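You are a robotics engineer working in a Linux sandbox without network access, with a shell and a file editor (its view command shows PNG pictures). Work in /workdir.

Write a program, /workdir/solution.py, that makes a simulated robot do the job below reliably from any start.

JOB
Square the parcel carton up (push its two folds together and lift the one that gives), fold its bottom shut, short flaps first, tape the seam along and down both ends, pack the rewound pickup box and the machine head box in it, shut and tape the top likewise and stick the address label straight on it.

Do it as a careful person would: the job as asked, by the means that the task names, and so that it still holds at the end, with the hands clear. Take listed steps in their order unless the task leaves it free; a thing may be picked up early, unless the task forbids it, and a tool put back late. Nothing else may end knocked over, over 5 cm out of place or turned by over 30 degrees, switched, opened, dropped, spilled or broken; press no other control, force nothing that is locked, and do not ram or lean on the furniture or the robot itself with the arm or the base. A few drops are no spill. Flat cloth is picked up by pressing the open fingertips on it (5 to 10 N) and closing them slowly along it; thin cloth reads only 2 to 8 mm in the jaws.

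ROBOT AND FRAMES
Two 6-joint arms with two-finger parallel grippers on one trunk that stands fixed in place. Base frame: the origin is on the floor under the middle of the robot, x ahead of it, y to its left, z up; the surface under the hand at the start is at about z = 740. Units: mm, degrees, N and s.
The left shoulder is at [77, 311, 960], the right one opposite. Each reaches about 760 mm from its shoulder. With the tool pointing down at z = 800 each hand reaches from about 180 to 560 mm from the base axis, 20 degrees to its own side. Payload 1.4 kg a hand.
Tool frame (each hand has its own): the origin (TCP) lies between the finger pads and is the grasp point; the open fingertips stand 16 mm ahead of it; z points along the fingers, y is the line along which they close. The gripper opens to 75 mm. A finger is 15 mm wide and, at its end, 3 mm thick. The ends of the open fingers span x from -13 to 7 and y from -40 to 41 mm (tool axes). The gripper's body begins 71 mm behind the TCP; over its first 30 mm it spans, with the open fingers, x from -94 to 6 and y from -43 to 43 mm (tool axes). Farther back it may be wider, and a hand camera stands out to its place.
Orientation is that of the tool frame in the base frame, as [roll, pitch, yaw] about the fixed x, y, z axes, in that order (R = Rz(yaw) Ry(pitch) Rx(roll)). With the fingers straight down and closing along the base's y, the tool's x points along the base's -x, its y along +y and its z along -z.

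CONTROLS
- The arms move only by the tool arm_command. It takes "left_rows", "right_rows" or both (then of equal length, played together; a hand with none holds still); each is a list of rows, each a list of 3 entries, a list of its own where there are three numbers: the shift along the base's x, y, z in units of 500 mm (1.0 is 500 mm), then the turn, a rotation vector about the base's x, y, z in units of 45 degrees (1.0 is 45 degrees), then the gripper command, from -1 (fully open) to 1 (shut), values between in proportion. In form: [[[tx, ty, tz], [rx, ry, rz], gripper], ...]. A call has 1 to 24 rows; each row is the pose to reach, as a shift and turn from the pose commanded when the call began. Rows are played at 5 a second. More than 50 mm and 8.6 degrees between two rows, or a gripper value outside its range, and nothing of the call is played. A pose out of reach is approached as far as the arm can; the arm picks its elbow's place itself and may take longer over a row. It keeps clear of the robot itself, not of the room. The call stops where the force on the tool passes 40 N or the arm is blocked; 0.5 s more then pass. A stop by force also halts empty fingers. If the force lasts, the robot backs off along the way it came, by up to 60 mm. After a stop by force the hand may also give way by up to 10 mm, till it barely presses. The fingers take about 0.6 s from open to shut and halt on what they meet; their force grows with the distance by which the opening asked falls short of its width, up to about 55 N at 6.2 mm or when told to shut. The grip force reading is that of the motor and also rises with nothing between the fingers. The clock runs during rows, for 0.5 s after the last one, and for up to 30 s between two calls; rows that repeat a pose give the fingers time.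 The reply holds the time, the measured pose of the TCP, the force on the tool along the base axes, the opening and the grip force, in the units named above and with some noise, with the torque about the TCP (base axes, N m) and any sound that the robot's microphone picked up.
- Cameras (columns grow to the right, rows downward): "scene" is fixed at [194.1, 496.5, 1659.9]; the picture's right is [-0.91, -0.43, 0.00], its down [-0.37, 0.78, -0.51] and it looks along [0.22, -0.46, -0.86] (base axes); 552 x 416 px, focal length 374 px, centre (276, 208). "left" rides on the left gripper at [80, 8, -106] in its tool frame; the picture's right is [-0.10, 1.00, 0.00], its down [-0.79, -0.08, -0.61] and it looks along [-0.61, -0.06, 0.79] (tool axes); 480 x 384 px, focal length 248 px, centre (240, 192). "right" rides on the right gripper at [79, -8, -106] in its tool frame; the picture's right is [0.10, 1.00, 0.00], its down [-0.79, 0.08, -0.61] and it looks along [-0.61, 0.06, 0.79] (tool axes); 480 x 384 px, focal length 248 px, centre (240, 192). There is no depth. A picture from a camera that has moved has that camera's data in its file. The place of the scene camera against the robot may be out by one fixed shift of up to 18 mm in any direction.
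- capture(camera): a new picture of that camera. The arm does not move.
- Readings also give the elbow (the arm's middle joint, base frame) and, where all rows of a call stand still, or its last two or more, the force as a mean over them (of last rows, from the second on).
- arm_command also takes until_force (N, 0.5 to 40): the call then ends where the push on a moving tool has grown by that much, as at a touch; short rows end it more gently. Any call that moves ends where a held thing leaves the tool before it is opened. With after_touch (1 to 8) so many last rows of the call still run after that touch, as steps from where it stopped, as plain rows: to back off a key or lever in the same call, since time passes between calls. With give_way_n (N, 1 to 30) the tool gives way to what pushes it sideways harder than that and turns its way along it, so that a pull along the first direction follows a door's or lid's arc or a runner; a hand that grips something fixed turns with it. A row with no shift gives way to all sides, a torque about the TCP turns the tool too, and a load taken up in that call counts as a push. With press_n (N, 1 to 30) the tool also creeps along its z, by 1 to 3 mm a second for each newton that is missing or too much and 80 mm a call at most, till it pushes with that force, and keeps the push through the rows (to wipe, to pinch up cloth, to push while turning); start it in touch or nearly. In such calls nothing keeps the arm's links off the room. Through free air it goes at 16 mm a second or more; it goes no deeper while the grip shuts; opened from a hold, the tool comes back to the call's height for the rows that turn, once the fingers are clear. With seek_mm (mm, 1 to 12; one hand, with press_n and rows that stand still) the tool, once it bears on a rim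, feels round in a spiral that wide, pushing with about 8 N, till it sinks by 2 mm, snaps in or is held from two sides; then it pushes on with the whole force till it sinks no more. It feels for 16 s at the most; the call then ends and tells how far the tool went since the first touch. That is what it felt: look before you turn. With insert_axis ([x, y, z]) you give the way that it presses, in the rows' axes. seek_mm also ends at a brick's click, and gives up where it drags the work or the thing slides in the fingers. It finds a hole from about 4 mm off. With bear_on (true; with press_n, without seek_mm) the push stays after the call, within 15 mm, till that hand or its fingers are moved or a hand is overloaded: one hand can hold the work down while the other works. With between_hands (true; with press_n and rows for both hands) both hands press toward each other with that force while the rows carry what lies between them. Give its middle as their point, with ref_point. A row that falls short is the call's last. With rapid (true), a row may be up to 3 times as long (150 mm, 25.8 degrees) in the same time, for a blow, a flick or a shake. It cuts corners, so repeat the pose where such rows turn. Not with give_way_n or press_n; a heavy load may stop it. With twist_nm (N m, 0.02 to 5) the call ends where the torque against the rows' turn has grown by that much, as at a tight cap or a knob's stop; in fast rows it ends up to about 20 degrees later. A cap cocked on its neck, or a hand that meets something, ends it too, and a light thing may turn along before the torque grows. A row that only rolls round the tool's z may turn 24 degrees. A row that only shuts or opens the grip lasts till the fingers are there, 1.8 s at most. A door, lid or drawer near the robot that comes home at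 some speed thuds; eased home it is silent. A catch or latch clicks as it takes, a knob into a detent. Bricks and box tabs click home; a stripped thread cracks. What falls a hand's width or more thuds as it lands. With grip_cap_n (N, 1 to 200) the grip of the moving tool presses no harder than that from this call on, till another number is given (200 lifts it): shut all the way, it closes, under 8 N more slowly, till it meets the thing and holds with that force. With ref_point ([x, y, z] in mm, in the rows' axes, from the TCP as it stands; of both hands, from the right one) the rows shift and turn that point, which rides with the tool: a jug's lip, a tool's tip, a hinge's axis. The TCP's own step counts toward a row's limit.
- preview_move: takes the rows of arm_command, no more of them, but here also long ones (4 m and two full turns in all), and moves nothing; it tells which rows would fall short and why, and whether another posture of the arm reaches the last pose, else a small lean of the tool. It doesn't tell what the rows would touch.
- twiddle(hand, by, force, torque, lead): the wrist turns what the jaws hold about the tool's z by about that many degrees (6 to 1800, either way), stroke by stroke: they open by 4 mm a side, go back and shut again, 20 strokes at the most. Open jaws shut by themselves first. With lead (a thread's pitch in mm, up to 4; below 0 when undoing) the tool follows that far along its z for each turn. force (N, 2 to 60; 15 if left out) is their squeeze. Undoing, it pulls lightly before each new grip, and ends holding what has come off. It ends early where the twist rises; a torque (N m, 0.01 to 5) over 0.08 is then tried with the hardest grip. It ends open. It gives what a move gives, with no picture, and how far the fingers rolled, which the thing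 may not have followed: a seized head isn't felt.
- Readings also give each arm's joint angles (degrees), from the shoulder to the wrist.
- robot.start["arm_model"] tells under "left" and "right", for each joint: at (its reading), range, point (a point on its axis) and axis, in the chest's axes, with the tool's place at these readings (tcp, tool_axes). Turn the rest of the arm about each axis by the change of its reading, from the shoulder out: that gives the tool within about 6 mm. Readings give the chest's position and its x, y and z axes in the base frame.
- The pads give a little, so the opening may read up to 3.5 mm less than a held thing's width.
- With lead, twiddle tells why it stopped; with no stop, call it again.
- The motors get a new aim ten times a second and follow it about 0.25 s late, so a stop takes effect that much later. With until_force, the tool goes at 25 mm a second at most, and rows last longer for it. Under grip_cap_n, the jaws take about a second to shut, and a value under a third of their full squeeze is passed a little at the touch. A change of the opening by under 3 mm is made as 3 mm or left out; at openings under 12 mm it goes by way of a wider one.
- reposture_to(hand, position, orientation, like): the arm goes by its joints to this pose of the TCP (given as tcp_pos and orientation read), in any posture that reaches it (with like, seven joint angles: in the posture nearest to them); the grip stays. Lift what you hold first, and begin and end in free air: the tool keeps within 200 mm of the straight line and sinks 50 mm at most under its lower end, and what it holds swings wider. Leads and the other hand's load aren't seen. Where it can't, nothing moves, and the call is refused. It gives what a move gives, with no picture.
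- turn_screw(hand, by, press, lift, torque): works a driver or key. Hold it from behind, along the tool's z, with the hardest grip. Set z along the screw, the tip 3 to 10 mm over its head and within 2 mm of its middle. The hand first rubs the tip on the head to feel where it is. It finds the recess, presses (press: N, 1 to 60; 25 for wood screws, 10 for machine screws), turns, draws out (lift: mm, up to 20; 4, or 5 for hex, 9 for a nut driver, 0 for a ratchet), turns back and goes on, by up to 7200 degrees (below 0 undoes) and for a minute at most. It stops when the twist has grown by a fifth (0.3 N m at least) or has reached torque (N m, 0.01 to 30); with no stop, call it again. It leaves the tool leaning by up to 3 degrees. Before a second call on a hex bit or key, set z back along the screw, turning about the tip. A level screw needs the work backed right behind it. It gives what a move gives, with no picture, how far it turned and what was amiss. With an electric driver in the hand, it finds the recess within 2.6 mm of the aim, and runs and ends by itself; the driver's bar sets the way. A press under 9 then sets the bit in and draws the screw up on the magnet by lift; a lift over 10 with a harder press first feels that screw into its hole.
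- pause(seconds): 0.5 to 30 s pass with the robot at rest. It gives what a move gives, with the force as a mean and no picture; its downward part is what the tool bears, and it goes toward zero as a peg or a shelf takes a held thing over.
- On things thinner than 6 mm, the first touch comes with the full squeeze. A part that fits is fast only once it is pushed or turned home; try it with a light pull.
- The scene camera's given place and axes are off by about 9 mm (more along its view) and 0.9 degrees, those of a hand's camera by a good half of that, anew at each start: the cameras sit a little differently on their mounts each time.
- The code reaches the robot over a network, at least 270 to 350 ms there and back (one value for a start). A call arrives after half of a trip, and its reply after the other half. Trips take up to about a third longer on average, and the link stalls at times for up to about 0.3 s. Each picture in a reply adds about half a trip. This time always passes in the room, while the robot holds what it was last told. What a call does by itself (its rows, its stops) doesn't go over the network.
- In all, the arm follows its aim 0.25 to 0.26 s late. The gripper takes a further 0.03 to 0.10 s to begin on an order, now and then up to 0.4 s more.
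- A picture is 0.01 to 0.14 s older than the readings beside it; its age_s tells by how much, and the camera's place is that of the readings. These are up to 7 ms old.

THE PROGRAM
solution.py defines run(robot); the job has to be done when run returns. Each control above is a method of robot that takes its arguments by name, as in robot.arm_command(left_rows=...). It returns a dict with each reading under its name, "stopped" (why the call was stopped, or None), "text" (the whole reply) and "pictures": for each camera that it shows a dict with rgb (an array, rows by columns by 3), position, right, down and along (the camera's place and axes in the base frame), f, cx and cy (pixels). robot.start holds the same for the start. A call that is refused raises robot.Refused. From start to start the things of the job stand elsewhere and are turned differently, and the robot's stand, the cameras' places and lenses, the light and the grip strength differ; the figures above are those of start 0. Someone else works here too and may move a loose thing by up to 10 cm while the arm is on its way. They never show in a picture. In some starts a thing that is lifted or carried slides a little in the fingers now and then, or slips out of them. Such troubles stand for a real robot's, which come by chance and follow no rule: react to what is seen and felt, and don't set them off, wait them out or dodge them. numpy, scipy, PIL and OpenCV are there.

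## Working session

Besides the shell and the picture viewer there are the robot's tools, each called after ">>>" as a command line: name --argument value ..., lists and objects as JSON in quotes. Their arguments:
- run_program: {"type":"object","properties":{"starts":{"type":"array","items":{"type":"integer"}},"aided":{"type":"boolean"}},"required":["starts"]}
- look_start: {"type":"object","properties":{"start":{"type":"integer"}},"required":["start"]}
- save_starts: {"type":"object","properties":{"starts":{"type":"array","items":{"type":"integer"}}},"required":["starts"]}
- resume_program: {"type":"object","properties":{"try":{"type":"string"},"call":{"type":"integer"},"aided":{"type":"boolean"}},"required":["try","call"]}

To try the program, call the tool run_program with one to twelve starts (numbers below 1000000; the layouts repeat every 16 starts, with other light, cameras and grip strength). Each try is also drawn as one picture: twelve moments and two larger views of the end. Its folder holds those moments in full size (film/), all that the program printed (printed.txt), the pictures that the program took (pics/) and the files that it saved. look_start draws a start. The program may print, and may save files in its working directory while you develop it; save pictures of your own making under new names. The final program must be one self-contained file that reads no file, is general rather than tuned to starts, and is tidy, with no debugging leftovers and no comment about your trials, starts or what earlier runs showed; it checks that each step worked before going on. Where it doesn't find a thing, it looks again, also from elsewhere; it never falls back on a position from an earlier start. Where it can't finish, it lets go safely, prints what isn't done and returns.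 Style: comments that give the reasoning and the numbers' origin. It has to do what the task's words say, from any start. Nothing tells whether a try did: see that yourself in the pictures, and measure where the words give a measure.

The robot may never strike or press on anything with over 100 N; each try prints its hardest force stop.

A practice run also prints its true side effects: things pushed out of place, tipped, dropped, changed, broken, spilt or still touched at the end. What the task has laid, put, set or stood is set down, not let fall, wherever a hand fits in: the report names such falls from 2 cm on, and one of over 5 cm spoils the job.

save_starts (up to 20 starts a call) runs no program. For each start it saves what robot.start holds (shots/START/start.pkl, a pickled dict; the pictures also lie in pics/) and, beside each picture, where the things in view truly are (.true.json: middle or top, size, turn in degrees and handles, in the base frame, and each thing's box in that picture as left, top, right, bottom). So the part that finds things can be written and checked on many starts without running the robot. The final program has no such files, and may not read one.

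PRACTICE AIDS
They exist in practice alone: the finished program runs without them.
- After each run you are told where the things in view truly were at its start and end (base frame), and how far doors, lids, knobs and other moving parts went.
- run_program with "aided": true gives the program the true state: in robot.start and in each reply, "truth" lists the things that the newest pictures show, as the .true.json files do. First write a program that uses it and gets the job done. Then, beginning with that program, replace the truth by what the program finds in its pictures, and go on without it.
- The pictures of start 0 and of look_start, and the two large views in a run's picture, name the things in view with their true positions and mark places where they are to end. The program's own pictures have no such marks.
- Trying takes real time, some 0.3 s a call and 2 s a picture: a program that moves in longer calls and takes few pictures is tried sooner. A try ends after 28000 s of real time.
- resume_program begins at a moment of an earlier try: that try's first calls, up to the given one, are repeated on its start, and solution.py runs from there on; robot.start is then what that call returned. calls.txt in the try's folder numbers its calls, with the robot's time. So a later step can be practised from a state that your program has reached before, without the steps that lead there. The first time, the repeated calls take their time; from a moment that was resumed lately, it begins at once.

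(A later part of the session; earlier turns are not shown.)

```bash
cd /workdir; sed -n 1,520p job.py
```

```text
from core import *


# ---------------------------------------------------------------- the things

# Carton: half the distances between the walls' middle planes, half the walls' height, a flap.
HALF = V(111.75, 76.75, 50.5)
FLAP, CARD = 76.0, 3.5
SIDES = {'left': X, 'right': -X, 'near': Y, 'far': -Y}
# From the walls' middle down to the table: on the open flaps, and on the shut bottom.
ON_FLAPS, ON_BOTTOM = HALF[2] + FLAP, HALF[2] + CARD


class Carton(namedtuple('Carton', 'c R foot skew')):
    """Middle of the walls and axes: x along the seam to the left, z out of the end being worked on.
    Skew is the sine of the angle by which the walls are out of square."""

    def at(self, x, y, z):
        return self.c + self.R @ V(x + y * self.skew, y, z)

    def top(self, x, y, z=0):
        return self.at(x, y, ON_BOTTOM - 1 + z)

    def flap(self, side, angle):
        """Middle of the hinge and axes: y out of the outer face, z up the flap. 90 degrees is shut."""
        n = SIDES[side]
        hinge = n * HALF + Z * (HALF[2] - 4 * abs(n[0]))  # the short flaps fold under the long ones
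        up, out = Z * cos(angle) - n * sin(angle), n * cos(angle) + Z * sin(angle)
        return self.at(*hinge), self.R @ np.array([cross(out, up), out, up]).T

    def flap_box(self, side, angle):
        hinge, F = self.flap(side, angle)
        return Box(hinge + F[:, 2] * FLAP / 2, F, (144 if SIDES[side][0] else 214, 12, FLAP))

    def walls(self):
        return [Box(self.at(*(n * (HALF + 4) + Z * (HALF[2] - self.foot) / 2)), self.R,
                    V(227, 157, HALF[2] + self.foot) * (1 - abs(n)) + 12 * abs(n)) for n in SIDES.values()]

    def block(self, flaps=FLAP):
        height = self.foot + HALF[2] + flaps
        return Box(self.at(0, 0, height / 2 - self.foot), self.R, (227 + 157 * abs(self.skew), 157, height))

    def pinch(self, side, angle, along, skew, sign, opening=0):
        """A grip on a long flap's faces, 20 mm from its edge."""
        hinge, F = self.flap(side, angle)
        z = self.R[:, 0] * sin(skew) - F[:, 2] * cos(skew)
        return Way(hinge + F[:, 2] * (FLAP - 20) + self.R[:, 0] * along, frame(z, sign * cross(F[:, 1], z)),
                   opening, FREE)


def tipped(edge, az, tilt, foot, skew):
    """The carton on its way from lying (0) to standing (90), about the edge that it rolls over."""
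    R = exp(heading(az) * (tilt - 90)) @ Rz(az)
    return Carton(edge - Carton(0, R, foot, skew).at(0, HALF[1] + CARD / 2, -foot), R, foot, skew)


# The gun's frame lies in its roller: x from the handle to the nose, y toward the roll, z along the axle.
GUN_PARTS = [((-107, 60, 0), (110, 110, 58)), ((-30, 12, 0), (84, 50, 58)), ((-231, 34.5, 0), (128, 22, 32))]
GUN_BALLS = np.array([(-285, 34.5, 0, 20), (-250, 34.5, 0, 20), (-107, 60, 0, 58), (-50, 15, 0, 32), (0, 0, 0, 28)])
GUN_WEIGHT, GUN_MIDDLE, ROLLER = 4.4, V(-115, 50, 0), 11.0
BOX_WEIGHT = 2.0
GOODS = {'rewound pickup box': V(110, 52, 40), 'machine head box': V(125, 50, 35)}
LABEL = V(114, 76, 0)

Pose = namedtuple('Pose', 'p R')


def within(frame_, inner):
    return Pose(frame_.p + frame_.R @ inner.p, frame_.R @ inner.R)


def inverse(pose):
    return Pose(-pose.p @ pose.R, pose.R.T)


def gun_boxes(gun):
    return [Box(gun.p + gun.R @ V(*c), gun.R, size) for c, size in GUN_PARTS]


def handle_grip(lean, along, turn):
    """The hand in the gun's frame, its jaws across the handle."""
    return Pose(V(along, 34.5, 0), exp(-Y * lean) @ DOWN @ Rz(turn))


CARRYING, TAPING = handle_grip(10, -212, 0), handle_grip(22, -195, 180)


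def box_grip(lean, roll, along, turn):
    """The hand in the frame of a box's top, its jaws across the box."""
    return Pose(heading(turn) * along - Z * 5, tool(turn, lean, roll))


# Grips with which the hand, seen from above, is short enough for the carton.
PACKING_GRIPS = [(*grip, turn) for grip in [(16, 180, 0), (30, 0, 15)] for turn in (0, 180)]


def box_of(name, top):
    return Box(top.p - top.R[:, 2] * GOODS[name][2] / 2, top.R, GOODS[name])


def taping(carton, along, up, tilt):
    """The gun with its roller on the seam's line, its handle rising by tilt toward where it goes."""
    t = carton.R[:, 0]
    return Pose(carton.top(along, 0, up), frame(cross(Z, t), -t * cos(tilt) - Z * sin(tilt)))


def at_tip(point, R, force=0 * Z, opening=0, tip=TIP):
    """The way that brings this point of the tool to a place, where it exerts a force."""
    return Way(point - R @ tip, R, opening, wrench(force, R @ tip))


def backed(way, by, opening=None):
    """The same way, drawn back along the fingers."""
    return Way(way.p - way.R[:, 2] * by, way.R, way.opening if opening is None else opening, FREE)


def raised(way, by, opening=None):
    return Way(way.p + Z * by, way.R, way.opening if opening is None else opening, FREE)


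def grown(boxes, by):
    return [Box(b.c, b.R, np.add(b.size, 2 * by)) for b in boxes]


def grid(*axes):
    return list(itertools.product(*axes))


class Trouble(Exception):
    """A step didn't work."""


class Moved(Trouble):
    """A thing isn't where it was."""


class Job(Arms):
    def __init__(self, robot):
        super().__init__(robot)
        self.things = {}  # name: the boxes that it takes up
        self.carries = {h: None for h in HANDS}  # balls round what a hand holds, in its axes
        self.goods = {}
        self.eye = np.array(robot.start['pictures']['scene']['position']) if 'scene' in robot.start['pictures'] else None

    # ------------------------------------------------------------ planning

    def room(self, *skip):
        return BODY + [box for name, boxes in self.things.items() if name not in skip for box in boxes]

    def arm(self, hand, *ways):
        """The arm at these ways, or where it is; the robot's own guard wants 40 mm between the hands."""
        return [box for way in ways or [self.want[hand]] for box in grown(arm_boxes(hand, *way[:3]), 12)]

    def rate(self, hand, paths, boxes, touched=(), held=None):
        """The least of joint margin and clearance along each path. Only the fingertips may come
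        near the touched boxes, which are given for all ways of a path at once or for each one."""
        p, R = (np.array([[way[i] for way in path] for path in paths]) for i in (0, 1))
        score = 1.5 * ik(hand, p, R)[1].min(1)
        able = score > 0
        for k, way in enumerate(paths[0]):
            P, radii, _ = arm_balls(hand, p[able, k], R[able, k], way.opening)
            palm = np.r_[hand_points(hand, 0)[0][:, 2] < -30, [True] * 6]
            near = touched[k] if touched and isinstance(touched[0], list) else touched
            gap = np.minimum(clearance(P, radii, boxes, -1e3), clearance(P[:, palm], radii[palm], near) + 4)
            if held is not None:
                load = p[able, k, None] + held[0] @ np.swapaxes(R[able, k], 1, 2)
                gap = np.minimum(gap, clearance(load, held[1], boxes, -1e3))
            score[able] = np.minimum(score[able], gap)
        return score

    def plan(self, hand, path, options, boxes, touched=(), cost=None, held=None, then=()):
        """The option whose path has the most room; beyond 22 mm (15 degrees) only its cost counts."""
        score = self.rate(hand, [path(*option) for option in options], boxes, touched, held)
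        merit = (np.minimum(score, 22) + .02 * np.minimum(score, 50) + 3 * np.minimum(score - 4, 0)
                 - [cost(*option) if cost else 0 for option in options])
        ranked = np.argsort(-merit)[:8]
        best = next((i for i in ranked if self.reaches(hand, path(*options[i]), then)), ranked[0])
        self.planned(hand, path, options[best], score[best])
        return options[best]

    def planned(self, hand, path, option, score):
        if score < -6:
            raise Trouble(f'the {hand} hand finds no room for {path.__name__}')

    def go(self, hand, way, *skip):
        """Through free air, round everything that is known."""
        last = self.want[hand]
        way = fill(last, way)
        ends = [ik(hand, w.p, w.R)[0] for w in (last, way)]
        route = find_route(hand, *ends, max(last.opening, way.opening),
                           self.room(*skip) + self.arm(OTHER[hand]), self.carries[hand])
        if route is None:
            raise Trouble(f'the {hand} hand finds no free way')
        route = np.vstack([route[1:-1:2], route[-1:]])
        self.play({hand: [Way(p, R, way.opening, FREE) for p, R in zip(*fk(hand, route))]})

    def play(self, paths, **options):
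        stopped = super().play(paths, **options)
        if stopped:
            raise Trouble(stopped)

    def against(self, hand, ways, step=8):
        """Plays ways while the other hand, which holds the carton, takes up their level force."""
        rows, hold = self.line(hand, ways, step, 5), self.want[OTHER[hand]]
        holds = [hold._replace(push=hold.push + wrench(-w.push[:3] * V(1, 1, 0), (w.p - hold.p) * V(1, 1, 0)))
                 for w in rows]
        self.play({hand: rows, OTHER[hand]: holds})
        self.want[OTHER[hand]] = hold

    def park(self, hand, *points):
        """Takes a hand out of the way, and out of the scene camera's sight of these points."""
        side, now = 1 if hand == 'left' else -1, ik(hand, *self.want[hand][:2])[0]
        rays = np.array([unit(point - self.eye) for point in points])

        def parking(az, out, up, tilt):
            return [Way(BASE[hand] + heading(side * az) * out + Z * up, tool(side * az, tilt), 75)]

        def cost(*option):
            way = parking(*option)[0]
            P, radii, _ = arm_balls(hand, way.p, way.R, 75)
            gap = np.linalg.norm(np.cross(P[:, None] - self.eye, rays), axis=-1).min(1) - radii
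            return np.maximum(40 - gap, 0).sum() / 10 + np.abs(ik(hand, way.p, way.R)[0] - now).max() / 15

        options = [(az, *rest) for az in range(-10, 81, 10) for rest in [(215, 10, 0), (260, 50, 10)]]
        self.go(hand, parking(*self.plan(hand, parking, options, self.room(), cost=cost))[0])

    # ------------------------------------------------------------ squaring up

    def fold_push(self, hand, nearer=0):
        """How a fingertip may push a fold of the flat carton: the path, its options and their cost."""
        right, ahead, _ = self.flat.R.T
        inward, fold = (right, -113) if hand == 'left' else (-right, 263)

        def pushing(tilt, skew, roll, off):
            R = tool(azimuth(inward), tilt, roll) @ exp(Y * skew)
            point = self.flat.p + right * fold + ahead * (off - nearer) + Z * 2
            return [at_tip(point + by, R, inward * newtons) for by, newtons in
                    [(-inward * 12, 0), (0, 16), *[(self.arc(hand, angle), 3) for angle in (45, 90, 125)]]]

        def cost(tilt, skew, roll, off):
            return (36 - tilt) / 5 + abs(skew) / 4 + abs(off) / 30

        return pushing, grid(range(6, 37, 6), range(-18, 19, 6), (90, -90), (-30, -10, 10, 30)), cost

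    def arc(self, hand, angle):
        """Where the right fold has got to once the walls stand at this angle; the left one stays."""
        return (self.flat.R[:, 0] * (cos(angle) - 1) + Z * sin(angle) * .95) * 150 * (hand == 'right')

    def draw_near(self):
        """Pulls the flat carton toward the robot by its far edge, if its folds are hard to get at."""
        right, ahead, _ = self.flat.R.T

        def ease(nearer):
            merits = []
            for hand in HANDS:
                path, options, cost = self.fold_push(hand, nearer)
                score = self.rate(hand, [path(*o) for o in options], self.room('carton'))
                merits.append((np.minimum(score, 18) - [cost(*o) / 2 for o in options]).max())
            return min(merits) - nearer / 30 - 3 * (nearer > 0)

        limit = self.flat.p[0] - max(self.edge + 80, 390)
        nearer = max([0, *range(40, int(limit), 25)], key=ease)
        if not nearer:
            return False

        def pulling(tilt, roll):
            edge = self.flat.p + right * 75 + ahead * ON_FLAPS
            return [at_tip(edge + ahead * out + Z * up, tool(azimuth(ahead), tilt, roll), -Z * newtons, 75)
                    for out, up, newtons in [(30, 40, 0), (30, 4, 0), (28, 0, 2), (12 - nearer, 0, 1),
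                                             (30 - nearer, 40, 0)]]

        ways = pulling(*self.plan('right', pulling, grid(range(0, 41, 8), (0, 180)), self.room('carton'),
                                  cost=lambda tilt, roll: tilt / 8))
        self.go('right', ways[0])
        self.move('right', *ways, step=12)
        self.flat = Pose(self.flat.p - ahead * nearer, self.flat.R)
        return True

    def square_up(self):
        """Pushes the folds together; the right one gives, and is lifted over the left wall's arc."""
        right, ahead, _ = self.flat.R.T
        inward, R, fold, arc = {'left': right, 'right': -right}, {}, {}, self.arc
        for hand in HANDS:
            pushing, options, cost = self.fold_push(hand)
            option = self.plan(hand, pushing, options, self.room('carton'), cost=cost)
            way = pushing(*option)[0]
            R[hand], fold[hand] = way.R, way.p + way.R @ TIP
            self.go(hand, raised(way, 45))
            if hand == 'left':
                leaning, off = 64 + option[0], option[3]  # at this angle the rising wall meets the hand's body
        self.confirm('carton')

        def both(*stages, step=8):
            self.move_both(*[[stage(h) for stage in stages] for h in HANDS], step=step)

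        def tips():
            return {h: within(Pose(*self.pose(h)), Pose(TIP, np.eye(3))).p for h in HANDS}

        # The left fingertip stands on the table as a stop. The right one has to meet the upper layer.
        both(lambda h: at_tip(fold[h] + Z * 2, R[h]), lambda h: at_tip(fold[h] - Z * 2, R[h], -Z * 4))
        self.note(f'closing {tips()["left"][2]:.0f} {tips()["right"][2]:.0f}')
        fold = tips()
        height = fold['right'][2] = fold['right'][2] + 6.5

        def pushed(angle, newtons, gap=0, lift=0):
            return lambda h: at_tip(fold[h] + arc(h, angle) - inward[h] * gap, R[h],
                                    inward[h] * newtons + Z * (lift if h == 'right' else -3))

        def width():
            return (tips()['right'] - tips()['left']) @ right

        def level():
            fold['right'][2] += .7 * (height - tips()['right'][2])

        # A push made before both tips touch would swing the right one up over the card.
        both(pushed(0, 0), pushed(0, 0))
        for step in 10, 10, 8, 8, 8, 8, 8, 8:
            before = width()
            level()
            fold['right'] += inward['right'] * step
            both(pushed(0, 0), step=4)
            self.note(f'closing {before - width():.0f} {tips()["right"][2] - height:.1f}')
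            if before - width() < step / 2 and width() < 390:
                break
        for newtons in 4, 8, 12, 16:
            level()
            for h, tip in tips().items():
                fold[h] += inward[h] * ((tip - fold[h]) @ inward[h] + 2)
            both(pushed(0, newtons), pushed(0, newtons))
            self.note(f'closing {width():.0f} {tips()["right"][2] - height:.1f}')
        before = width()
        self.note('pushed')
        both(*[pushed(angle, 16, lift=3) for angle in (0, 3, 6, 10, 14, 18)])
        self.note('lifted')
        both(*[pushed(angle, newtons, lift=2) for angle, newtons in [(24, 13), (30, 9)]])
        self.note(f'closer {before - width():.0f}')
        both(*[pushed(angle, newtons) for angle, newtons in [(38, 6), (46, 4), (58, 3), (70, 3)]])

        # The creases spring back by some 50 degrees, so the walls are bent on to 135. The left wall
        # comes to lean on the left hand's body, 96 mm up, and the carton's foot slides from under it.
        def slide(angle):
            return 96 * max(0, cos(leaning) / sin(leaning) - cos(angle) / sin(angle))

        def over(angle, inward_by, up, newtons):
            return lambda h: raised(pushed(angle, 0, slide(angle) - inward_by)(h), up)._replace(
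                push=wrench(inward[h] * newtons, R[h] @ TIP)) if h == 'right' else pushed(0, 2)(h)

        both(over(85, 0, 0, 3), over(97, 0, 0, 3), over(108, 4, 0, 3))
        for stage in (114, 18, 3, 2), (120, 26, 3, 2), (125, 32, 3, 1), (130, 38, 2, 1):
            both(over(*stage))
            self.note(f'closing {stage}')
            if stage[0] > 114 and np.linalg.norm(self.exerted('right')) > 7:
                break
        self.note('overbent')
        both(over(stage[0], 0, 30, 0), over(stage[0], -20, 75, 0), step=8)
        self.move('left', backed(self.want['left'], 70), step=15)
        az = azimuth(-right)
        self.carton = tipped(V(*(fold['left'] + right * (113 + .6 * slide(135)) + ahead * (ON_FLAPS - off))[:2], TABLE),
                             az, 0, ON_FLAPS, .1)
        self.things['carton'] = grown([self.carton.block()], 15)

    # ------------------------------------------------------------ turning the carton

    def stand_up(self):
        """Lifts the lying carton by its upper flap and stands it on the work spot, that flap's end up."""
        shape, forward = self.carton[2:], heading(self.seam - 90)
        # With its flaps open below, it hangs less steeply than it is held, and lands beyond the aim.
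        goal = self.spot - forward * (HALF[1] + CARD / 2 + self.carton.foot - ON_BOTTOM)

        def standing_up(along, skew, sign, raised_by, bent, tilts=(0, 25, 50, 70, 90)):
            edge, az = self.carton.at(0, HALF[1] + CARD / 2, -self.carton.foot), azimuth(self.carton.R[:, 0])
            ways = []
            for tilt in tilts:
                k = np.clip((tilt - 8) / 56, 0, 1)
                lift = np.interp(tilt, (0, 20, 64, 74), (0, 15, 15, 0))
                carton = tipped(edge + (goal - edge) * k + Z * lift, az + (self.seam - az) * k, tilt, *shape)
                ways.append(carton.pinch('far', np.interp(tilt, (0, 70), (-raised_by, bent)), along, skew, sign))
            return ways

        def stand(*option):
            ways = standing_up(*option)
            level = Way(self.carton.pinch('far', -5, *option[:3]).p, ways[0].R, 75, FREE)
            return [backed(level, 55), level, *ways, ways[-1]._replace(p=ways[-1].p + forward * 15 + Z * 25)]

        def cost(along, skew, sign, raised_by, bent):
            return abs(along) / 8 + abs(skew) / 15 + raised_by / 5 + bent / 3

        options = grid((-25, 0, 25), range(-45, 46, 15), (1, -1), (20, 32, 44), (0, 8, 16))
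        option = self.plan('right', stand, options, self.room('carton'), cost=cost)
        self.go('right', stand(*option)[0])
        self.confirm('carton')
        before, level, first = stand(*option)[:3]
        self.move('right', before, level, first._replace(opening=75), step=12)
        self.grip('right', 0)
        self.note('pinched')
        self.load['right'] = 2.0, V(0, 0, 0)
        self.move('right', *standing_up(*option, tilts=range(5, 71, 5)), step=15)
        self.note('hanging')
        self.load['right'] = 0.0, V(0, 0, 0)
        self.move('right', *standing_up(*option, tilts=(74, 78, 82)), step=8)
        # Where the hanging edge has landed isn't known: go on forward and down till the hand sinks no more.
        lowest = standing_up(*option)[-1].p[2]
        for _ in range(14):
            height, way = self.pose('right')[0][2], self.want['right']
            p = way.p + forward * 13
            p[2] = max(p[2] - 12, height - 15)
            self.move('right', Way(p), step=6)
            self.note('landing')
            if height - self.pose('right')[0][2] < 3 and height < lowest + 28:
                break
        self.move('right', Way(self.pose('right')[0] - forward * 10))
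        self.drag(self.on_spot().pinch('far', option[4], *option[:3]))

    def on_spot(self):
        return self.carton._replace(c=self.spot + Z * self.carton.foot, R=Rz(self.seam))

    def drag(self, goal):
        """Slides the carton by the pinched flap, lifted a little so that it can't tip, and lets go."""
        here = self.want['right']
        goal = Way(V(*goal.p[:2], here.p[2]), goal.R, 0, FREE)
        lift = wrench(Z * 1.5 + unit(goal.p - here.p) * .7)
        self.move('right', *[raised(way, 6)._replace(push=lift) for way in (here, goal)], goal, goal, step=10, turn=3)
        self.note('dragged')
        self.grip('right', 50)
        self.move('right', raised(self.want['right'], 25), backed(raised(self.want['right'], 25), 25), step=20)
        self.carton = self.on_spot()
        self.things['carton'] = [self.carton.block()]

    def bring_to_spot(self):
        """Puts the open carton right if it stands too far off for the arms."""
        def dragging(side, skew, sign):
            ways = [carton.pinch(side, 0, 0, skew, sign) for carton in (self.carton, self.on_spot())]
            return [raised(ways[0], 45, 60), *ways, raised(ways[1], 45, 60)]

        for _ in range(2):
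            off = self.carton.c - self.on_spot().c
            if np.linalg.norm(off) < 28 and abs(azimuth(self.carton.R[:, 0]) - self.seam - 1) < 6:
                return
            option = self.plan('right', dragging, grid(('near', 'far'), range(-45, 46, 15), (1, -1)), self.room('carton'),
                               cost=lambda side, skew, sign: abs(skew) / 15)
            self.go('right', dragging(*option)[0])
            self.confirm('carton')
            self.move('right', dragging(*option)[1]._replace(opening=60), step=15)
            self.grip('right', 0)
            self.drag(dragging(*option)[2])
            self.find_carton()

    def swing(self, az):
        """Turns the carton to the right on the table: pushed at its left end, it pivots on the right one."""
        carton = self.carton
        turn, pivot = az - azimuth(carton.R[:, 0]), carton.top(-105, 0)
        contact = carton.top(92, HALF[1] + CARD / 2 + 3, -22) - pivot

        def swinging(skew, tilt, roll):
            return [at_tip(pivot + Rz(angle) @ contact, tool(az - 80 + skew, tilt, roll))
                    for angle in np.linspace(7, turn, 5)]

        option = self.plan('right', swinging, grid((-30, 0, 30), (20, 30, 40), (-90, 0, 90)), self.room('carton'),
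                           [[carton.block(CARD)]] + [[]] * 4, lambda skew, tilt, roll: abs(skew) / 10 + abs(tilt - 30) / 5)
        ways = swinging(*option)
        self.go('right', raised(ways[0], 40))
        self.move('right', *ways, step=9)
        self.move('right', backed(ways[-2], 10), raised(ways[-2], 50), step=20)
        self.carton = carton._replace(c=pivot + Rz(turn) @ (carton.c - pivot), R=Rz(az))
        self.things['carton'] = grown([self.carton.block(CARD)], 10)

    def roll_over(self):
        """Lays the carton on its far wall. It hangs from two pads on its end walls, near the upper
        near edge, and turns between them by its own weight. Only the pads grip on card, not the
        fingers' backs, so each hand is open and bears with the inner edge of its lower fingertip."""
        carton = self.carton
        az, pivot = azimuth(carton.R[:, 0]), V(0, HALF[1] + CARD / 2 - 22, ON_BOTTOM - 1 - 36)
        last_az, start = 102, carton.at(*pivot)
        edge = self.spot - heading(last_az - 90) * 70
        arm = carton.R.T @ (start - carton.at(0, -HALF[1] - CARD / 2, -ON_FLAPS))

        def landing(angle):
            return edge + Rz(last_az) @ exp(X * angle) @ arm

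        high = TABLE + np.linalg.norm(arm) + 18
        stations = [(start, az), (start + Z * 25, az), (V(*start[:2], high) + heading(az - 90) * 30, az),
                    (V(*landing(52)[:2], high), last_az), *[(landing(a), last_az) for a in (62, 72, 81, 90)]]

        def pad(hand, option, station, gap=0, newtons=0, lift=0):
            (swing, roll), (p, az) = option, station
            out = heading(az) * (1 if hand == 'left' else -1)
            R = exp(heading(az) * swing) @ tool(azimuth(-out), 48, roll)
            return at_tip(p + out * (HALF[0] + CARD / 2 + gap), R, Z * lift - out * newtons, 75,
                          V(0, 37.5 * np.sign(R[:, 1] @ out), 16))

        grips = {}
        for hand in HANDS:
            def rolling(*option):
                return [pad(hand, option, stations[0], 25), *[pad(hand, option, s) for s in stations[::2]],
                        pad(hand, option, stations[-1], 25)]

            grips[hand] = self.plan(hand, rolling, grid(range(-50, 21, 10), (90, -90)), self.room('carton'),
                                    cost=lambda swing, roll: abs(swing + 15) / 10)
            self.go(hand, pad(hand, grips[hand], stations[0], 25))
        self.confirm('carton')

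        def both(*stages, step=10):
            self.move_both(*[[pad(h, grips[h], *stage) for stage in stages] for h in HANDS], step=step, turn=3)

        both((stations[0], 0, 0), (stations[0], 0, 7), step=7)
        self.note('squeezed')
        both(*[(s, 0, 7, 1.3) for s in stations[1:3]], step=7)
        self.note('lifted')
        both((stations[3], 0, 7, 1.3))
        self.note('carried')
        both(*[(s, 0, 7, .5) for s in stations[4:]], ((stations[-1][0] - Z * 5, last_az), 0, 7), step=8)
        self.note('laid')
        both((stations[-1], 0, 0), (stations[-1], 25, 0), ((stations[-1][0] + Z * 40, last_az), 35, 0), step=15)
        self.carton = tipped(edge + heading(last_az - 90) * (ON_FLAPS + ON_BOTTOM), last_az, 0, ON_BOTTOM,
                             -carton.skew)
        self.things['carton'] = [self.carton.block()]

    # ------------------------------------------------------------ folding shut

    def card(self, *skip):
```

```bash
cd /workdir; sed -n 520,1000p job.py
```

```text
    def card(self, *skip):
        """The standing carton's walls and flaps."""
        return self.carton.walls() + [self.carton.flap_box(side, angle)
                                      for side, angle in self.flaps.items() if side not in skip]

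    def fold_long(self, hand, side, along):
        """Pushes a long flap shut with the fingertip while the other hand holds the carton. The tip
        slides on card, so it pushes along the flap's normal, with the 5 N that the crease takes."""
        carton, first = self.carton, self.flaps[side]
        inward = azimuth(-carton.R @ SIDES[side])

        def way(option, angle):
            az, tilt, roll, rise = option
            hinge, F = carton.flap(side, angle)
            R = tool(inward + az, tilt * (1 - rise * np.clip(angle / 90, 0, 1)), roll)
            force = -F[:, 1] * 5 * np.clip((angle - first) / 12, 0, 1)
            return at_tip(hinge + F @ V(0, 3, 62) + carton.R[:, 0] * along, R, force)

        angles = np.linspace(first - 24, 90, 5)

        def folding(*option):
            return [way(option, angle) for angle in angles]

        options = grid(range(-90, 91, 15), (30, 40, 50, 60), range(-150, 181, 30), (0, .3, .6))
        touched = [self.card(side) + [carton.flap_box(side, max(angle, first))] for angle in angles]
        option = self.plan(hand, folding, options, self.room('carton') + self.arm(OTHER[hand]), touched,
                           lambda az, tilt, roll, rise: abs(az) / 30 + abs(tilt - 45) / 20)
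        self.things['carton'] = self.card()
        self.go(hand, way(option, first - 24))
        self.against(hand, [way(option, angle) for angle in np.r_[first - 12:90:6, 90]])
        self.flaps[side] = 90
        self.note('folded ' + side)

    def fold_short(self, side):
        """A level push on a short flap slides or shears the open carton. So the sloping back of the
        right hand's fingers bears down on the flap's edge, which also holds the carton to the table.
        Then the upright tip bends the flap on to 120 degrees, from where it springs back to about 65."""
        def way(option, angle, by_tip):
            tilt, yaw, lean, off = option
            axes = self.carton.R
            inward = -axes @ SIDES[side]
            R = exp(-axes[:, 0] * lean) @ tool(azimuth(inward) + yaw, tilt + 12 * by_tip)
            hinge, F = self.carton.flap(side, angle)
            if by_tip:
                point, place = V(5, 0, 16), hinge + F @ V(0, 2, 62)
                knots, level, down = (28, 36, 60, 90, 120), (0, .5, .5, 0, -.6), (0, 3, 3.5, 3.5, 4.5)
            else:
                point, place = V(-26, 0, -11), hinge + F @ V(0, 2, FLAP)
                knots, level, down = (0, 6, 25, 60), (0, 2, .8, .5), (0, 5.5, 5, 4)
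            force = inward * np.interp(angle, knots, level) - Z * np.interp(angle, knots, down)
            return at_tip(place + axes[:, 1] * off, R, force, tip=point)

        def camming(*option):
            return [raised(way(option, 0, False), 25), *[way(option, angle, False) for angle in (0, 30, 55)],
                    *[way(option, angle, True) for angle in (28, 90, 120)]]

        def cost(tilt, yaw, lean, off):
            return abs(tilt + 14) / 3 + abs(yaw) / 8 + abs(lean) / 10 + abs(off) / 15

        options = grid((-22, -14, -6), (-15, 0, 15), range(-30, 31, 6), range(-40, 41, 10))
        option = self.plan('right', camming, options, self.room('carton'),
                           [self.carton.flap_box(side, self.flaps[side]) for side in ('near', 'far')], cost)
        self.things['carton'] = self.card()
        self.go('right', camming(*option)[0])
        self.confirm('carton')
        self.move('right', camming(*option)[0], *[way(option, angle, False) for angle in np.r_[0:31:5, 38, 46, 55]], step=8)
        self.note('folding 55')
        self.move('right', way(option, 30, False)._replace(push=FREE), raised(way(option, 28, True), 25), step=15)
        self.note('folding up')
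        self.move('right', *[way(option, angle, True) for angle in np.r_[28:91:8, 90]], step=8)
        self.note('folding 90')
        self.move('right', *[way(option, angle, True) for angle in (100, 110, 122)], step=8)
        self.note('folded ' + side)
        back = [way(option, angle, True)._replace(push=FREE) for angle in (105, 90, 70)]
        self.move('right', *back, raised(back[-1], 35), step=15)
        self.flaps[side] = 65
        self.things['carton'] = self.card()

    def let_go(self, hand):
        self.move(hand, Way(push=FREE))
        self.grip(hand, 45)
        self.move(hand, backed(self.want[hand], 60), step=15)

    def shut(self):
        """Folds the long flaps over the short ones; ends with the left hand across the seam."""
        carton, t = self.carton, self.carton.R[:, 0]

        # The carton slides at 1 N, so the left hand holds it by the far flap's corner.
        def corner(skew, sign, angles=(0, 45)):
            ways = [carton.pinch('far', angle, 88, skew, sign) for angle in angles]
            return [backed(ways[0], 55, 50), *ways]

        option = self.plan('left', corner, grid((-55, -65, -75), (1, -1)), self.room('carton'), [carton.flap_box('near', 0)],
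                           lambda skew, sign: abs(skew + 65) / 5)
        before, hold, _ = corner(*option)
        self.go('left', before)
        self.confirm('carton')
        self.move('left', hold._replace(opening=50), step=15)
        self.grip('left', 0)
        self.move('left', Way(push=wrench(-Z * 3)))
        self.note('corner')

        # A long flap jams on short ones that stand up. The finger's fin is long enough to hold
        # both down, till the far flap has come over them.
        def fin(yaw, lean, off, up, newtons=0):
            along = Rz(yaw) @ t
            R = exp(-along * lean) @ tool(azimuth(along), 42, 180)
            p = carton.at(0, off, HALF[2] - 2 + up) + along * 57 - R @ V(-7, 0, 16)
            return Way(p, R, 0, wrench(-Z * newtons, R @ V(-50, 0, -22)))

        def flattening(*option):
            return [fin(*option, up) for up in (75, 40, -4)]

        touched = [carton.flap_box('near', 0), carton.flap_box('far', 40)]
        fins = self.plan('right', flattening, grid(range(-24, 13, 6), range(0, 31, 5), range(-8, 25, 4)),
                         self.room('carton') + self.arm('left'), touched, lambda yaw, lean, off: abs(yaw) / 8 + lean / 8)
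        self.go('right', fin(*fins, 75))
        self.move('right', fin(*fins, 40), fin(*fins, -4, 4), step=10)
        self.note('flattened')

        def turned(angle, moment):
            way = corner(*option, [angle])[1]
            push = wrench(-Z * 3, carton.flap('far', 0)[0] + t * 70 - way.p)
            return way._replace(push=push - np.r_[0, 0, 0, t * moment])

        self.move('left', *[turned(angle, .22) for angle in (10, 20, 32, 42)], step=8, turn=4)
        self.move('right', fin(*fins[:2], fins[2] + 5, 20), fin(*fins[:2], fins[2] + 10, 75), step=15)
        self.move('left', turned(45, .25), turn=4)
        self.flaps.update(left=86, right=86, far=45)
        self.note('latched')

        self.fold_long('right', 'near', -30)
        press = self.want['right']
        self.move_both([turned(45, 0)._replace(push=FREE), turned(25, 0)._replace(push=FREE)],
                       [press._replace(push=wrench(-Z * 11, press.R @ TIP))], turn=5)
        self.flaps['far'] = 25
        self.let_go('left')
        self.fold_long('left', 'far', 60)

        R = tool(azimuth(-t), 48)
        self.move_both([at_tip(carton.top(58, -12), R, -Z * 7), at_tip(carton.top(58, 0), R, -Z * 8, 60),
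                        at_tip(carton.top(58, 0), R, -Z * 13, 60)], [self.want['right']], step=4, turn=5)
        self.move('right', Way(push=FREE))
        self.move('right', backed(raised(self.want['right'], 30), 40), step=20)
        self.things['carton'] = [carton.block(CARD)]
        self.note('shut')

    # ------------------------------------------------------------ the tape gun

    def gun_way(self, gun, force=0 * Z):
        hand = within(gun, self.hold)
        return Way(*hand, 0, wrench(force, gun.p - hand.p))

    def held_gun(self):
        return within(Pose(*self.pose('right')), inverse(self.hold))

    def take_gun(self, grip):
        self.go('right', backed(Way(*within(self.gun, grip), 60), 60))
        self.confirm('gun')
        self.move('right', backed(Way(*within(self.gun, grip), 60), -3), step=15)
        self.grip('right', 0)
        hold = within(inverse(self.gun), Pose(*self.pose('right')))
        self.hold = Pose(V(hold.p[0], grip.p[1], hold.p[2]), grip.R)
        self.load['right'] = GUN_WEIGHT, (GUN_MIDDLE - self.hold.p) @ self.hold.R
        self.carries['right'] = (GUN_BALLS[:, :3] - self.hold.p) @ self.hold.R, GUN_BALLS[:, 3]
        del self.things['gun']
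        self.shift('right', Z * 35, step=10)
        self.note('gun taken')

    def put_gun(self, gun):
        way = self.gun_way(gun)
        self.go('right', raised(way, 35))
        self.move('right', raised(way, 8), raised(way, -2), step=7)
        self.load['right'], self.carries['right'] = (0.0, 0 * Z), None
        self.move('right', way, way)
        self.grip('right', 60)
        self.move('right', backed(way, 65, 60), step=20)
        self.gun = gun
        self.things['gun'] = gun_boxes(gun)
        self.note('gun put')

    def turn_gun(self):
        """The wrist can hold the gun to the seam only with the camera toward its nose, and can't
        take it like that as it lies. So the gun is first turned to lie across the arm."""
        home = self.gun_home = self.gun
        handle = within(home, CARRYING).p

        def laid(dx, dy, yaw):
            return Pose(handle + V(dx, dy, 0) - Rz(yaw) @ CARRYING.p, Rz(yaw))

        def turning(*option):
            return [Way(*within(laid(*option), grip), 60) for grip in (CARRYING, TAPING)]

        def cost(dx, dy, yaw):
            gun = laid(dx, dy, yaw)
            balls = gun.p + GUN_BALLS[:, :3] @ gun.R.T
            gap = clearance(balls, GUN_BALLS[:, 3], self.room('gun', 'carton'), 0)
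            spare = clearance(balls, GUN_BALLS[:, 3], [Box(self.spot, Rz(self.seam), (227, 157, 400))], 0)
            return (np.hypot(dx, dy) / 40 + max(35 - gap, 0) + max(90 - spare, 0) / 3
                    + max(self.edge + 15 - balls[0, 0], 0))

        options = grid(range(-60, 61, 20), range(-120, 41, 20), range(0, 91, 10))
        self.gun_rest = laid(*self.plan('right', turning, options, self.room('gun', 'carton'), cost=cost))
        self.take_gun(CARRYING)
        self.put_gun(self.gun_rest)

    def tape(self):
        """Up the right end, along the seam and down the left end, while the left hand holds the carton."""
        self.take_gun(TAPING)
        self.roller_offset()
        carton, t = self.carton, self.carton.R[:, 0]
        side, end = cross(Z, t), HALF[0] + CARD / 2 + ROLLER
        aim = V(0, 0, 0)

        def at(along, up, tilt, force=0 * Z):
            gun = taping(carton, along, up, tilt)
            return self.gun_way(Pose(gun.p + aim, gun.R), force)

        def place():
            return (self.held_gun().p - aim - carton.top(0, 0)) @ carton.R

        def roll(*ways, step=8):
            self.against('right', ways, step)
            self.note('roll', place(), self.roller_offset(), self.exerted('right', -self.hold.p @ self.hold.R) @ carton.R)

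        self.go('right', at(-end - 30, -55, 80))
        aim -= side * self.roller_offset()[1]
        roll(at(-end - 15, -55, 80))
        roll(at(-end, -55, 80), at(-end, -55, 80, t * 5))
        wall = t * (place()[0] + end)
        aim += wall
        roll(at(-end, -35, 80, t * 5 + Z), at(-end, -14, 80, t * 5 + Z))
        roll(at(-end, -6, 79, t * 4 + Z), at(-end, 4, 78, t * 2.5 + Z))
        roll(at(-end + 5, ROLLER + 2, 76, t * 1.5), at(-end + 14, ROLLER, 74, t - Z * 2))
        roll(at(-end + 14, ROLLER, 74, -Z * 5))
        aim += Z * (place()[2] - ROLLER) - wall * .7
        roll(at(-75, ROLLER, 72, t - Z * 5), at(-40, ROLLER, 70, t - Z * 5))

        # The tape now holds the flaps, and the left hand makes way: it holds the carton down beside the seam.
        ahead = [at(along, up, tilt, force) for along, up, tilt, force in
                 [(-40, ROLLER, 70, -Z * 5), (20, ROLLER, 60, -Z * 5), (70, ROLLER, 52, -Z * 5),
                  (end + 6, ROLLER, 42, t - Z * 2), (end, -55, 37, -t * 5), (end + 30, -58, 70, 0 * Z)]]
        guns = [box for way in ahead for box in gun_boxes(within(Pose(*way[:2]), inverse(self.hold)))]

        def pressing(along, off, az, tilt, roll):
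            return [at_tip(carton.top(along, -off, up), tool(az, tilt, roll), -Z * 18 * (not up)) for up in (30, 0)]

        options = grid((-10, 20, 50, 80), (55, 62), range(-150, -29, 15), (30, 40, 50, 60), range(-120, 121, 30))
        option = self.plan('left', pressing, options, self.room('carton') + guns + self.arm('right', *ahead),
                           [carton.block(CARD)], lambda along, off, az, tilt, roll: abs(along - 50) / 15, then=ahead)
        above, press = pressing(*option)
        self.move('left', Way(push=FREE))
        self.move('left', raised(self.want['left'], 30), step=15)
        self.go('left', above)
        self.move('left', press._replace(push=FREE), press, step=10)
        self.note('held down')

        for along, tilt in (0, 64), (40, 57), (75, 50), (100, 44):
            roll(at(along, ROLLER, tilt, t - Z * 5))
        roll(at(end - 12, ROLLER, 42, t - Z * 3), at(end + 4, ROLLER - 2, 40, t - Z), at(end + 6, -6, 38))
        roll(at(end, -6, 37, -t * 2), at(end, -6, 37, -t * 5))
        aim += t * (place()[0] - end)
        roll(at(end, -30, 37, -t * 5 - Z), at(end, -50, 37, -t * 5 - Z))
        self.heard('snap')
        for tilt in 46, 53, 60, 68:
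            roll(at(end, -50, tilt, -t * 5))
            if self.heard('snap'):
                break
        roll(at(end, -50, tilt), at(end + 40, -50, tilt))
        self.move('left', Way(push=FREE))
        self.move('left', above, step=15)
        self.park('left', carton.c)
        self.move('right', at(end + 40, 60, tilt), at(0, 80, 75), step=25)
        self.note('taped')

    # ------------------------------------------------------------ packing

    def take_box(self, hand, name, grip):
        self.go(hand, backed(Way(*within(self.goods[name], grip), 75), 40))
        self.confirm(name)
        self.move(hand, Way(*within(self.goods[name], grip)), step=12)
        self.grip(hand, GOODS[name][1] - 8)
        self.hold = grip
        corners = np.array(grid((-.5, .5), (-.5, .5), (-1, 0))) * GOODS[name]
        self.carries[hand] = (corners - grip.p) @ grip.R, np.zeros(8)
        self.load[hand] = BOX_WEIGHT, (corners.mean(0) - grip.p) @ grip.R
        del self.things[name]
        self.shift(hand, Z * 30, step=15)
        self.note('box taken')

    def put_box(self, hand, name, course, opening):
        ways = [Way(*within(box, self.hold), self.want[hand].opening, FREE) for box in course]
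        way, box = ways[-1], course[-1]
        self.go(hand, ways[0])
        self.move(hand, *ways[:-1], raised(way, 20), step=18)
        self.move(hand, raised(way, -4), step=6)
        self.load[hand], self.carries[hand] = (0.0, 0 * Z), None
        self.move(hand, raised(way, -4), raised(way, -4))
        self.note('box down')
        self.grip(hand, opening)
        self.move(hand, raised(way, 30, opening), step=10)
        self.move(hand, *[w._replace(opening=opening) for w in ways[-2::-1]], step=20)
        self.goods[name] = box
        self.things[name] = [box_of(name, box)]
        self.note('box put')

    def rate_taking(self, hand, boxes, grip, room):
        ways = [Way(*within(box, box_grip(*grip)), 75) for box in boxes]
        return self.rate(hand, [[backed(way, 40), way, raised(way, 30)] for way in ways], room)

    def pack(self, name, off):
        """The two boxes go in side by side. The hand, 194 mm long with its camera, must keep between
        the short flaps; it may lean toward the middle, off the long wall."""
        carton, size = self.carton, GOODS[name]

        def course(lean, roll, along, turn, end, tip):
            grip = box_grip(lean, roll, along, turn)
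            P, radii = hand_points('right', 60)
            x = (grip.p + P @ grip.R.T)[:, 0]
            middle = (max(size[0] / 2, (x + radii).max()) + min(-size[0] / 2, (x - radii).min())) / 2
            return [Pose(carton.at(-middle * cos(end), off * k, size[2] + CARD + 5 - HALF[2] + up),
                         carton.R @ exp(X * tip * k) @ Rz(end))
                    for up, k in [(184, .3), (125, .45), (62, 1), (0, 1)]]

        def packing(*option):
            return [Way(*within(box, box_grip(*option[:4])), 60) for box in course(*option)]

        def ease(grip):
            return self.rate_taking('right', [self.goods[name]], grip, self.room(name))[0]

        self.things['carton'] = self.card()
        if max(map(ease, PACKING_GRIPS)) < 10:
            self.bring_near(name)
        self.park('left', carton.c, self.goods[name].p)
        eases = {grip: min(ease(grip), 16) - 2 * (grip[1] == 0) for grip in PACKING_GRIPS}
        options = [(*grip, *rest) for grip in PACKING_GRIPS for rest in grid((0, 180), range(-20, 9, 4))]
        option = self.plan('right', packing, options, self.room('carton', *GOODS), self.card(),
                           lambda *option: -4 * eases[option[:4]])
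        self.planned('right', ease, option, eases[option[:4]])
        self.take_box('right', name, box_grip(*option[:4]))
        self.put_box('right', name, course(*option), size[1] + 10)

    def bring_near(self, name):
        """The left hand sets a box down on the table where the right one can take it."""
        size, room = GOODS[name], self.room(name)
        outline = np.array(grid((-.55, 0, .55), (-.85, .85), (-.9,))) * size
        places = [Pose(V(x, y, TABLE + size[2]), Rz(yaw)) for x, y, yaw in
                  grid(np.arange(self.edge + 25, 640, 15), range(-200, 161, 15), range(0, 360, 15))]
        corners = np.array([box.p + outline @ box.R.T for box in places])
        free = (clearance(corners, 0, room, 0) > 5) & (corners[..., 0].min(1) > self.edge - 25)
        places = list(itertools.compress(places, free))
        ease = np.max([self.rate_taking('right', places, grip, room) for grip in PACKING_GRIPS], 0)
        good = np.flatnonzero(ease > min(ease.max(), 22) - 12)
        good = np.random.default_rng(0).permutation(good)[:900]
        places, ease = [places[i] for i in good], ease[good]

        def best_place(grip):
            lean, _, along, _ = grip
            score = np.minimum(self.rate_taking('left', [self.goods[name]], grip, room), ease)
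            if score.max() > 0:
                score = np.minimum(score, self.rate_taking('left', places, grip, room))
            merit = np.minimum(score, 22) + .02 * score - abs(lean) / 10 - abs(along) / 10
            return merit.max(), merit.argmax(), grip

        merit, place, grip = max(map(best_place, grid((-15, 0, 15, 28, 40), (0,), (0, -25), (0, 180))))
        place = places[place]
        self.planned('left', best_place, (*place.p[:2], azimuth(place.R[:, 0]), *grip), merit)
        self.park('right', self.carton.c, place.p)
        self.take_box('left', name, box_grip(*grip))
        self.put_box('left', name, [Pose(place.p + Z * 30, place.R), place], 75)

    # ------------------------------------------------------------ the label

    def stick_label(self):
        """Peels the label off by the end that overhangs the feeder's lip, and lays it on a long flap."""
        carton = self.carton

        def grip(skew, tilt, roll, back=0):
            """In the label's frame, x toward the feeder. The lip lies 20 mm from the free end."""
            tip = V(-43 - 6.5 * abs(sin(skew)), -np.clip(skew / 60, -1, 1) * 20, 0) - heading(skew) * back
            return Pose(*at_tip(tip, tool(skew, tilt, roll))[:2])

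        def target(flap, turn):
            return Pose(carton.top(0, flap * 31), carton.R @ Rz(turn))

        def labelling(*option):
            take = Way(*within(self.label, grip(*option[:3])), 30)
            lay = Way(*within(target(*option[3:]), grip(*option[:3])), 30)
            return [Way(*within(self.label, grip(*option[:3], 45)), 30), take, raised(take, 70),
                    raised(lay, 70), raised(lay, 18)]

        options = [o for o in grid(range(-105, 106, 15), (45, 58, 70), (90, -90), (1, -1), (0, 180))
                   if abs(o[0]) < 20 or o[0] * o[2] > 0]
        near = self.things['feeder'] + self.things['carton']
        boxes = self.room('feeder', 'carton')
        hand = max(HANDS, key=lambda h: min(self.rate(h, [labelling(*o) for o in options], boxes, near).max(), 15)
                   + (h == 'left'))
        option = self.plan(hand, labelling, options, boxes, near,
                           lambda skew, tilt, *rest: abs(skew) / 10 + (70 - tilt) / 6)
        self.park(OTHER[hand], carton.c)
        self.go(hand, labelling(*option)[0])
        self.confirm('label')
        self.move(hand, *labelling(*option)[:2], step=10)
        self.note('at label')
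        self.grip(hand, 0)
        away = -self.label.R[:, 0]
        self.shift(hand, away * 30 + Z * 45, step=6)
        self.shift(hand, away * 30 + Z * 50, step=15)
        self.note('peeled')
        hold = grip(*option[:3])
        corners = np.array(grid((-57, 57), (-38, 38), (0,))) - np.outer([0, 0, 1, 1], Z * 65)
        self.carries[hand] = (corners - hold.p) @ hold.R, np.zeros(4)
        goal = target(*option[3:])
        lay, back = Way(*within(goal, hold), 0, FREE), -goal.R[:, 0]
        self.go(hand, raised(lay, 85)._replace(p=lay.p + Z * 85 - back * 15))
        self.note('over')
        self.move(hand, Way(lay.p + Z * 55 - back * 15), Way(lay.p + Z * 25 - back * 4), Way(lay.p + Z * 8), step=6)
        self.note('laid')
        self.carries[hand] = None
        self.grip(hand, 14)
        self.shift(hand, -lay.R[:, 2] * V(1, 1, 0) * 30, step=6)
        self.shift(hand, Z * 60, step=20)
        self.note('released')

        def dabbing(az, tilt, roll):
            return [at_tip(goal.p + goal.R @ V(x, y, up), tool(az, tilt, roll), -Z * 6 * (not up))
                    for x, y in [(40, 0), (0, 0), (-42, 0), (-42, 24), (-42, -24)] for up in (12, 0, 12)]

        option = self.plan(hand, dabbing, grid(range(-180, 180, 30), (15, 30, 45), (-90, 0, 90)),
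                           boxes + self.arm(OTHER[hand]), near,
                           lambda az, tilt, roll: tilt / 10)
        self.go(hand, raised(dabbing(*option)[0], 20))
        self.move(hand, *dabbing(*option), step=12)
        self.shift(hand, Z * 50)
        self.note('labelled')

    # ------------------------------------------------------------ the whole job

    def choose_spot(self):
        """Both arms work best on a carton near the robot, its seam about toward the left shoulder.
        It must stand on the table, clear of the board, with room for the gun at its left end."""
        def seam(x, y):
            return azimuth(BASE['left'] - V(x, y, 0)) - 4

        def cost(x, y):
            outline = V(x, y, TABLE + 10) + np.array(grid((-114, 0, 114), (-79, 0, 79), (0,))) @ Rz(seam(x, y)).T
            nose = V(x, y, TABLE + 40) + heading(seam(x, y)) * 150
            tight = (max(32 - clearance(outline, 0, self.things['board'], 0), 0)
                     + max(55 - clearance(np.vstack([nose, outline]), 0, self.things['feeder'], 0), 0))
            return np.hypot(x - 157, y) + 10 * tight

        x, y = min(grid(max(self.edge + 92, 360) + V(0, 15, 30), range(-300, -119, 10)), key=lambda o: cost(*o))
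        self.spot, self.seam = V(x, y, TABLE), seam(x, y)

    def steps(self):
        def return_gun():
            self.take_gun(CARRYING)
            self.put_gun(self.gun_home)

        def put_gun():
            self.put_gun(self.gun_rest)

        def open_top():
            self.flaps = dict.fromkeys(SIDES, 0)

        def short(n):
            return [(f'open{n}', open_top), (f'left{n}', lambda: self.fold_short('left')), (f'findl{n}', self.find_carton),
                    (f'right{n}', lambda: self.fold_short('right')), (f'findr{n}', self.find_carton),
                    (f'placer{n}', self.bring_to_spot)]

        pickup, heads = GOODS
        return [('survey', self.survey), ('spot', self.choose_spot),
                ('near', lambda: self.draw_near() and self.find_flat()), ('square', self.square_up),
                ('find1', self.find_carton), ('stand1', self.stand_up), ('turn gun', self.turn_gun),
                ('find2', self.find_carton), ('place1', self.bring_to_spot), *short(1), ('shut1', self.shut), ('tape1', self.tape), ('gun1', put_gun),
                ('find3', self.find_carton), ('swing', lambda: self.swing(98)), ('find3b', self.find_carton),
                ('roll', self.roll_over), ('find4', self.find_carton),
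                ('stand2', self.stand_up), ('find5', self.find_carton), ('place2', self.bring_to_spot), ('open', open_top),
                ('pack1', lambda: self.pack(heads, -30)), ('pack2', lambda: self.pack(pickup, 23)),
                ('find6', self.find_carton), *short(2), ('shut2', self.shut), ('tape2', self.tape), ('gun2', put_gun),
                ('gun3', return_gun), ('find7', self.find_carton), ('label', self.stick_label)]
```

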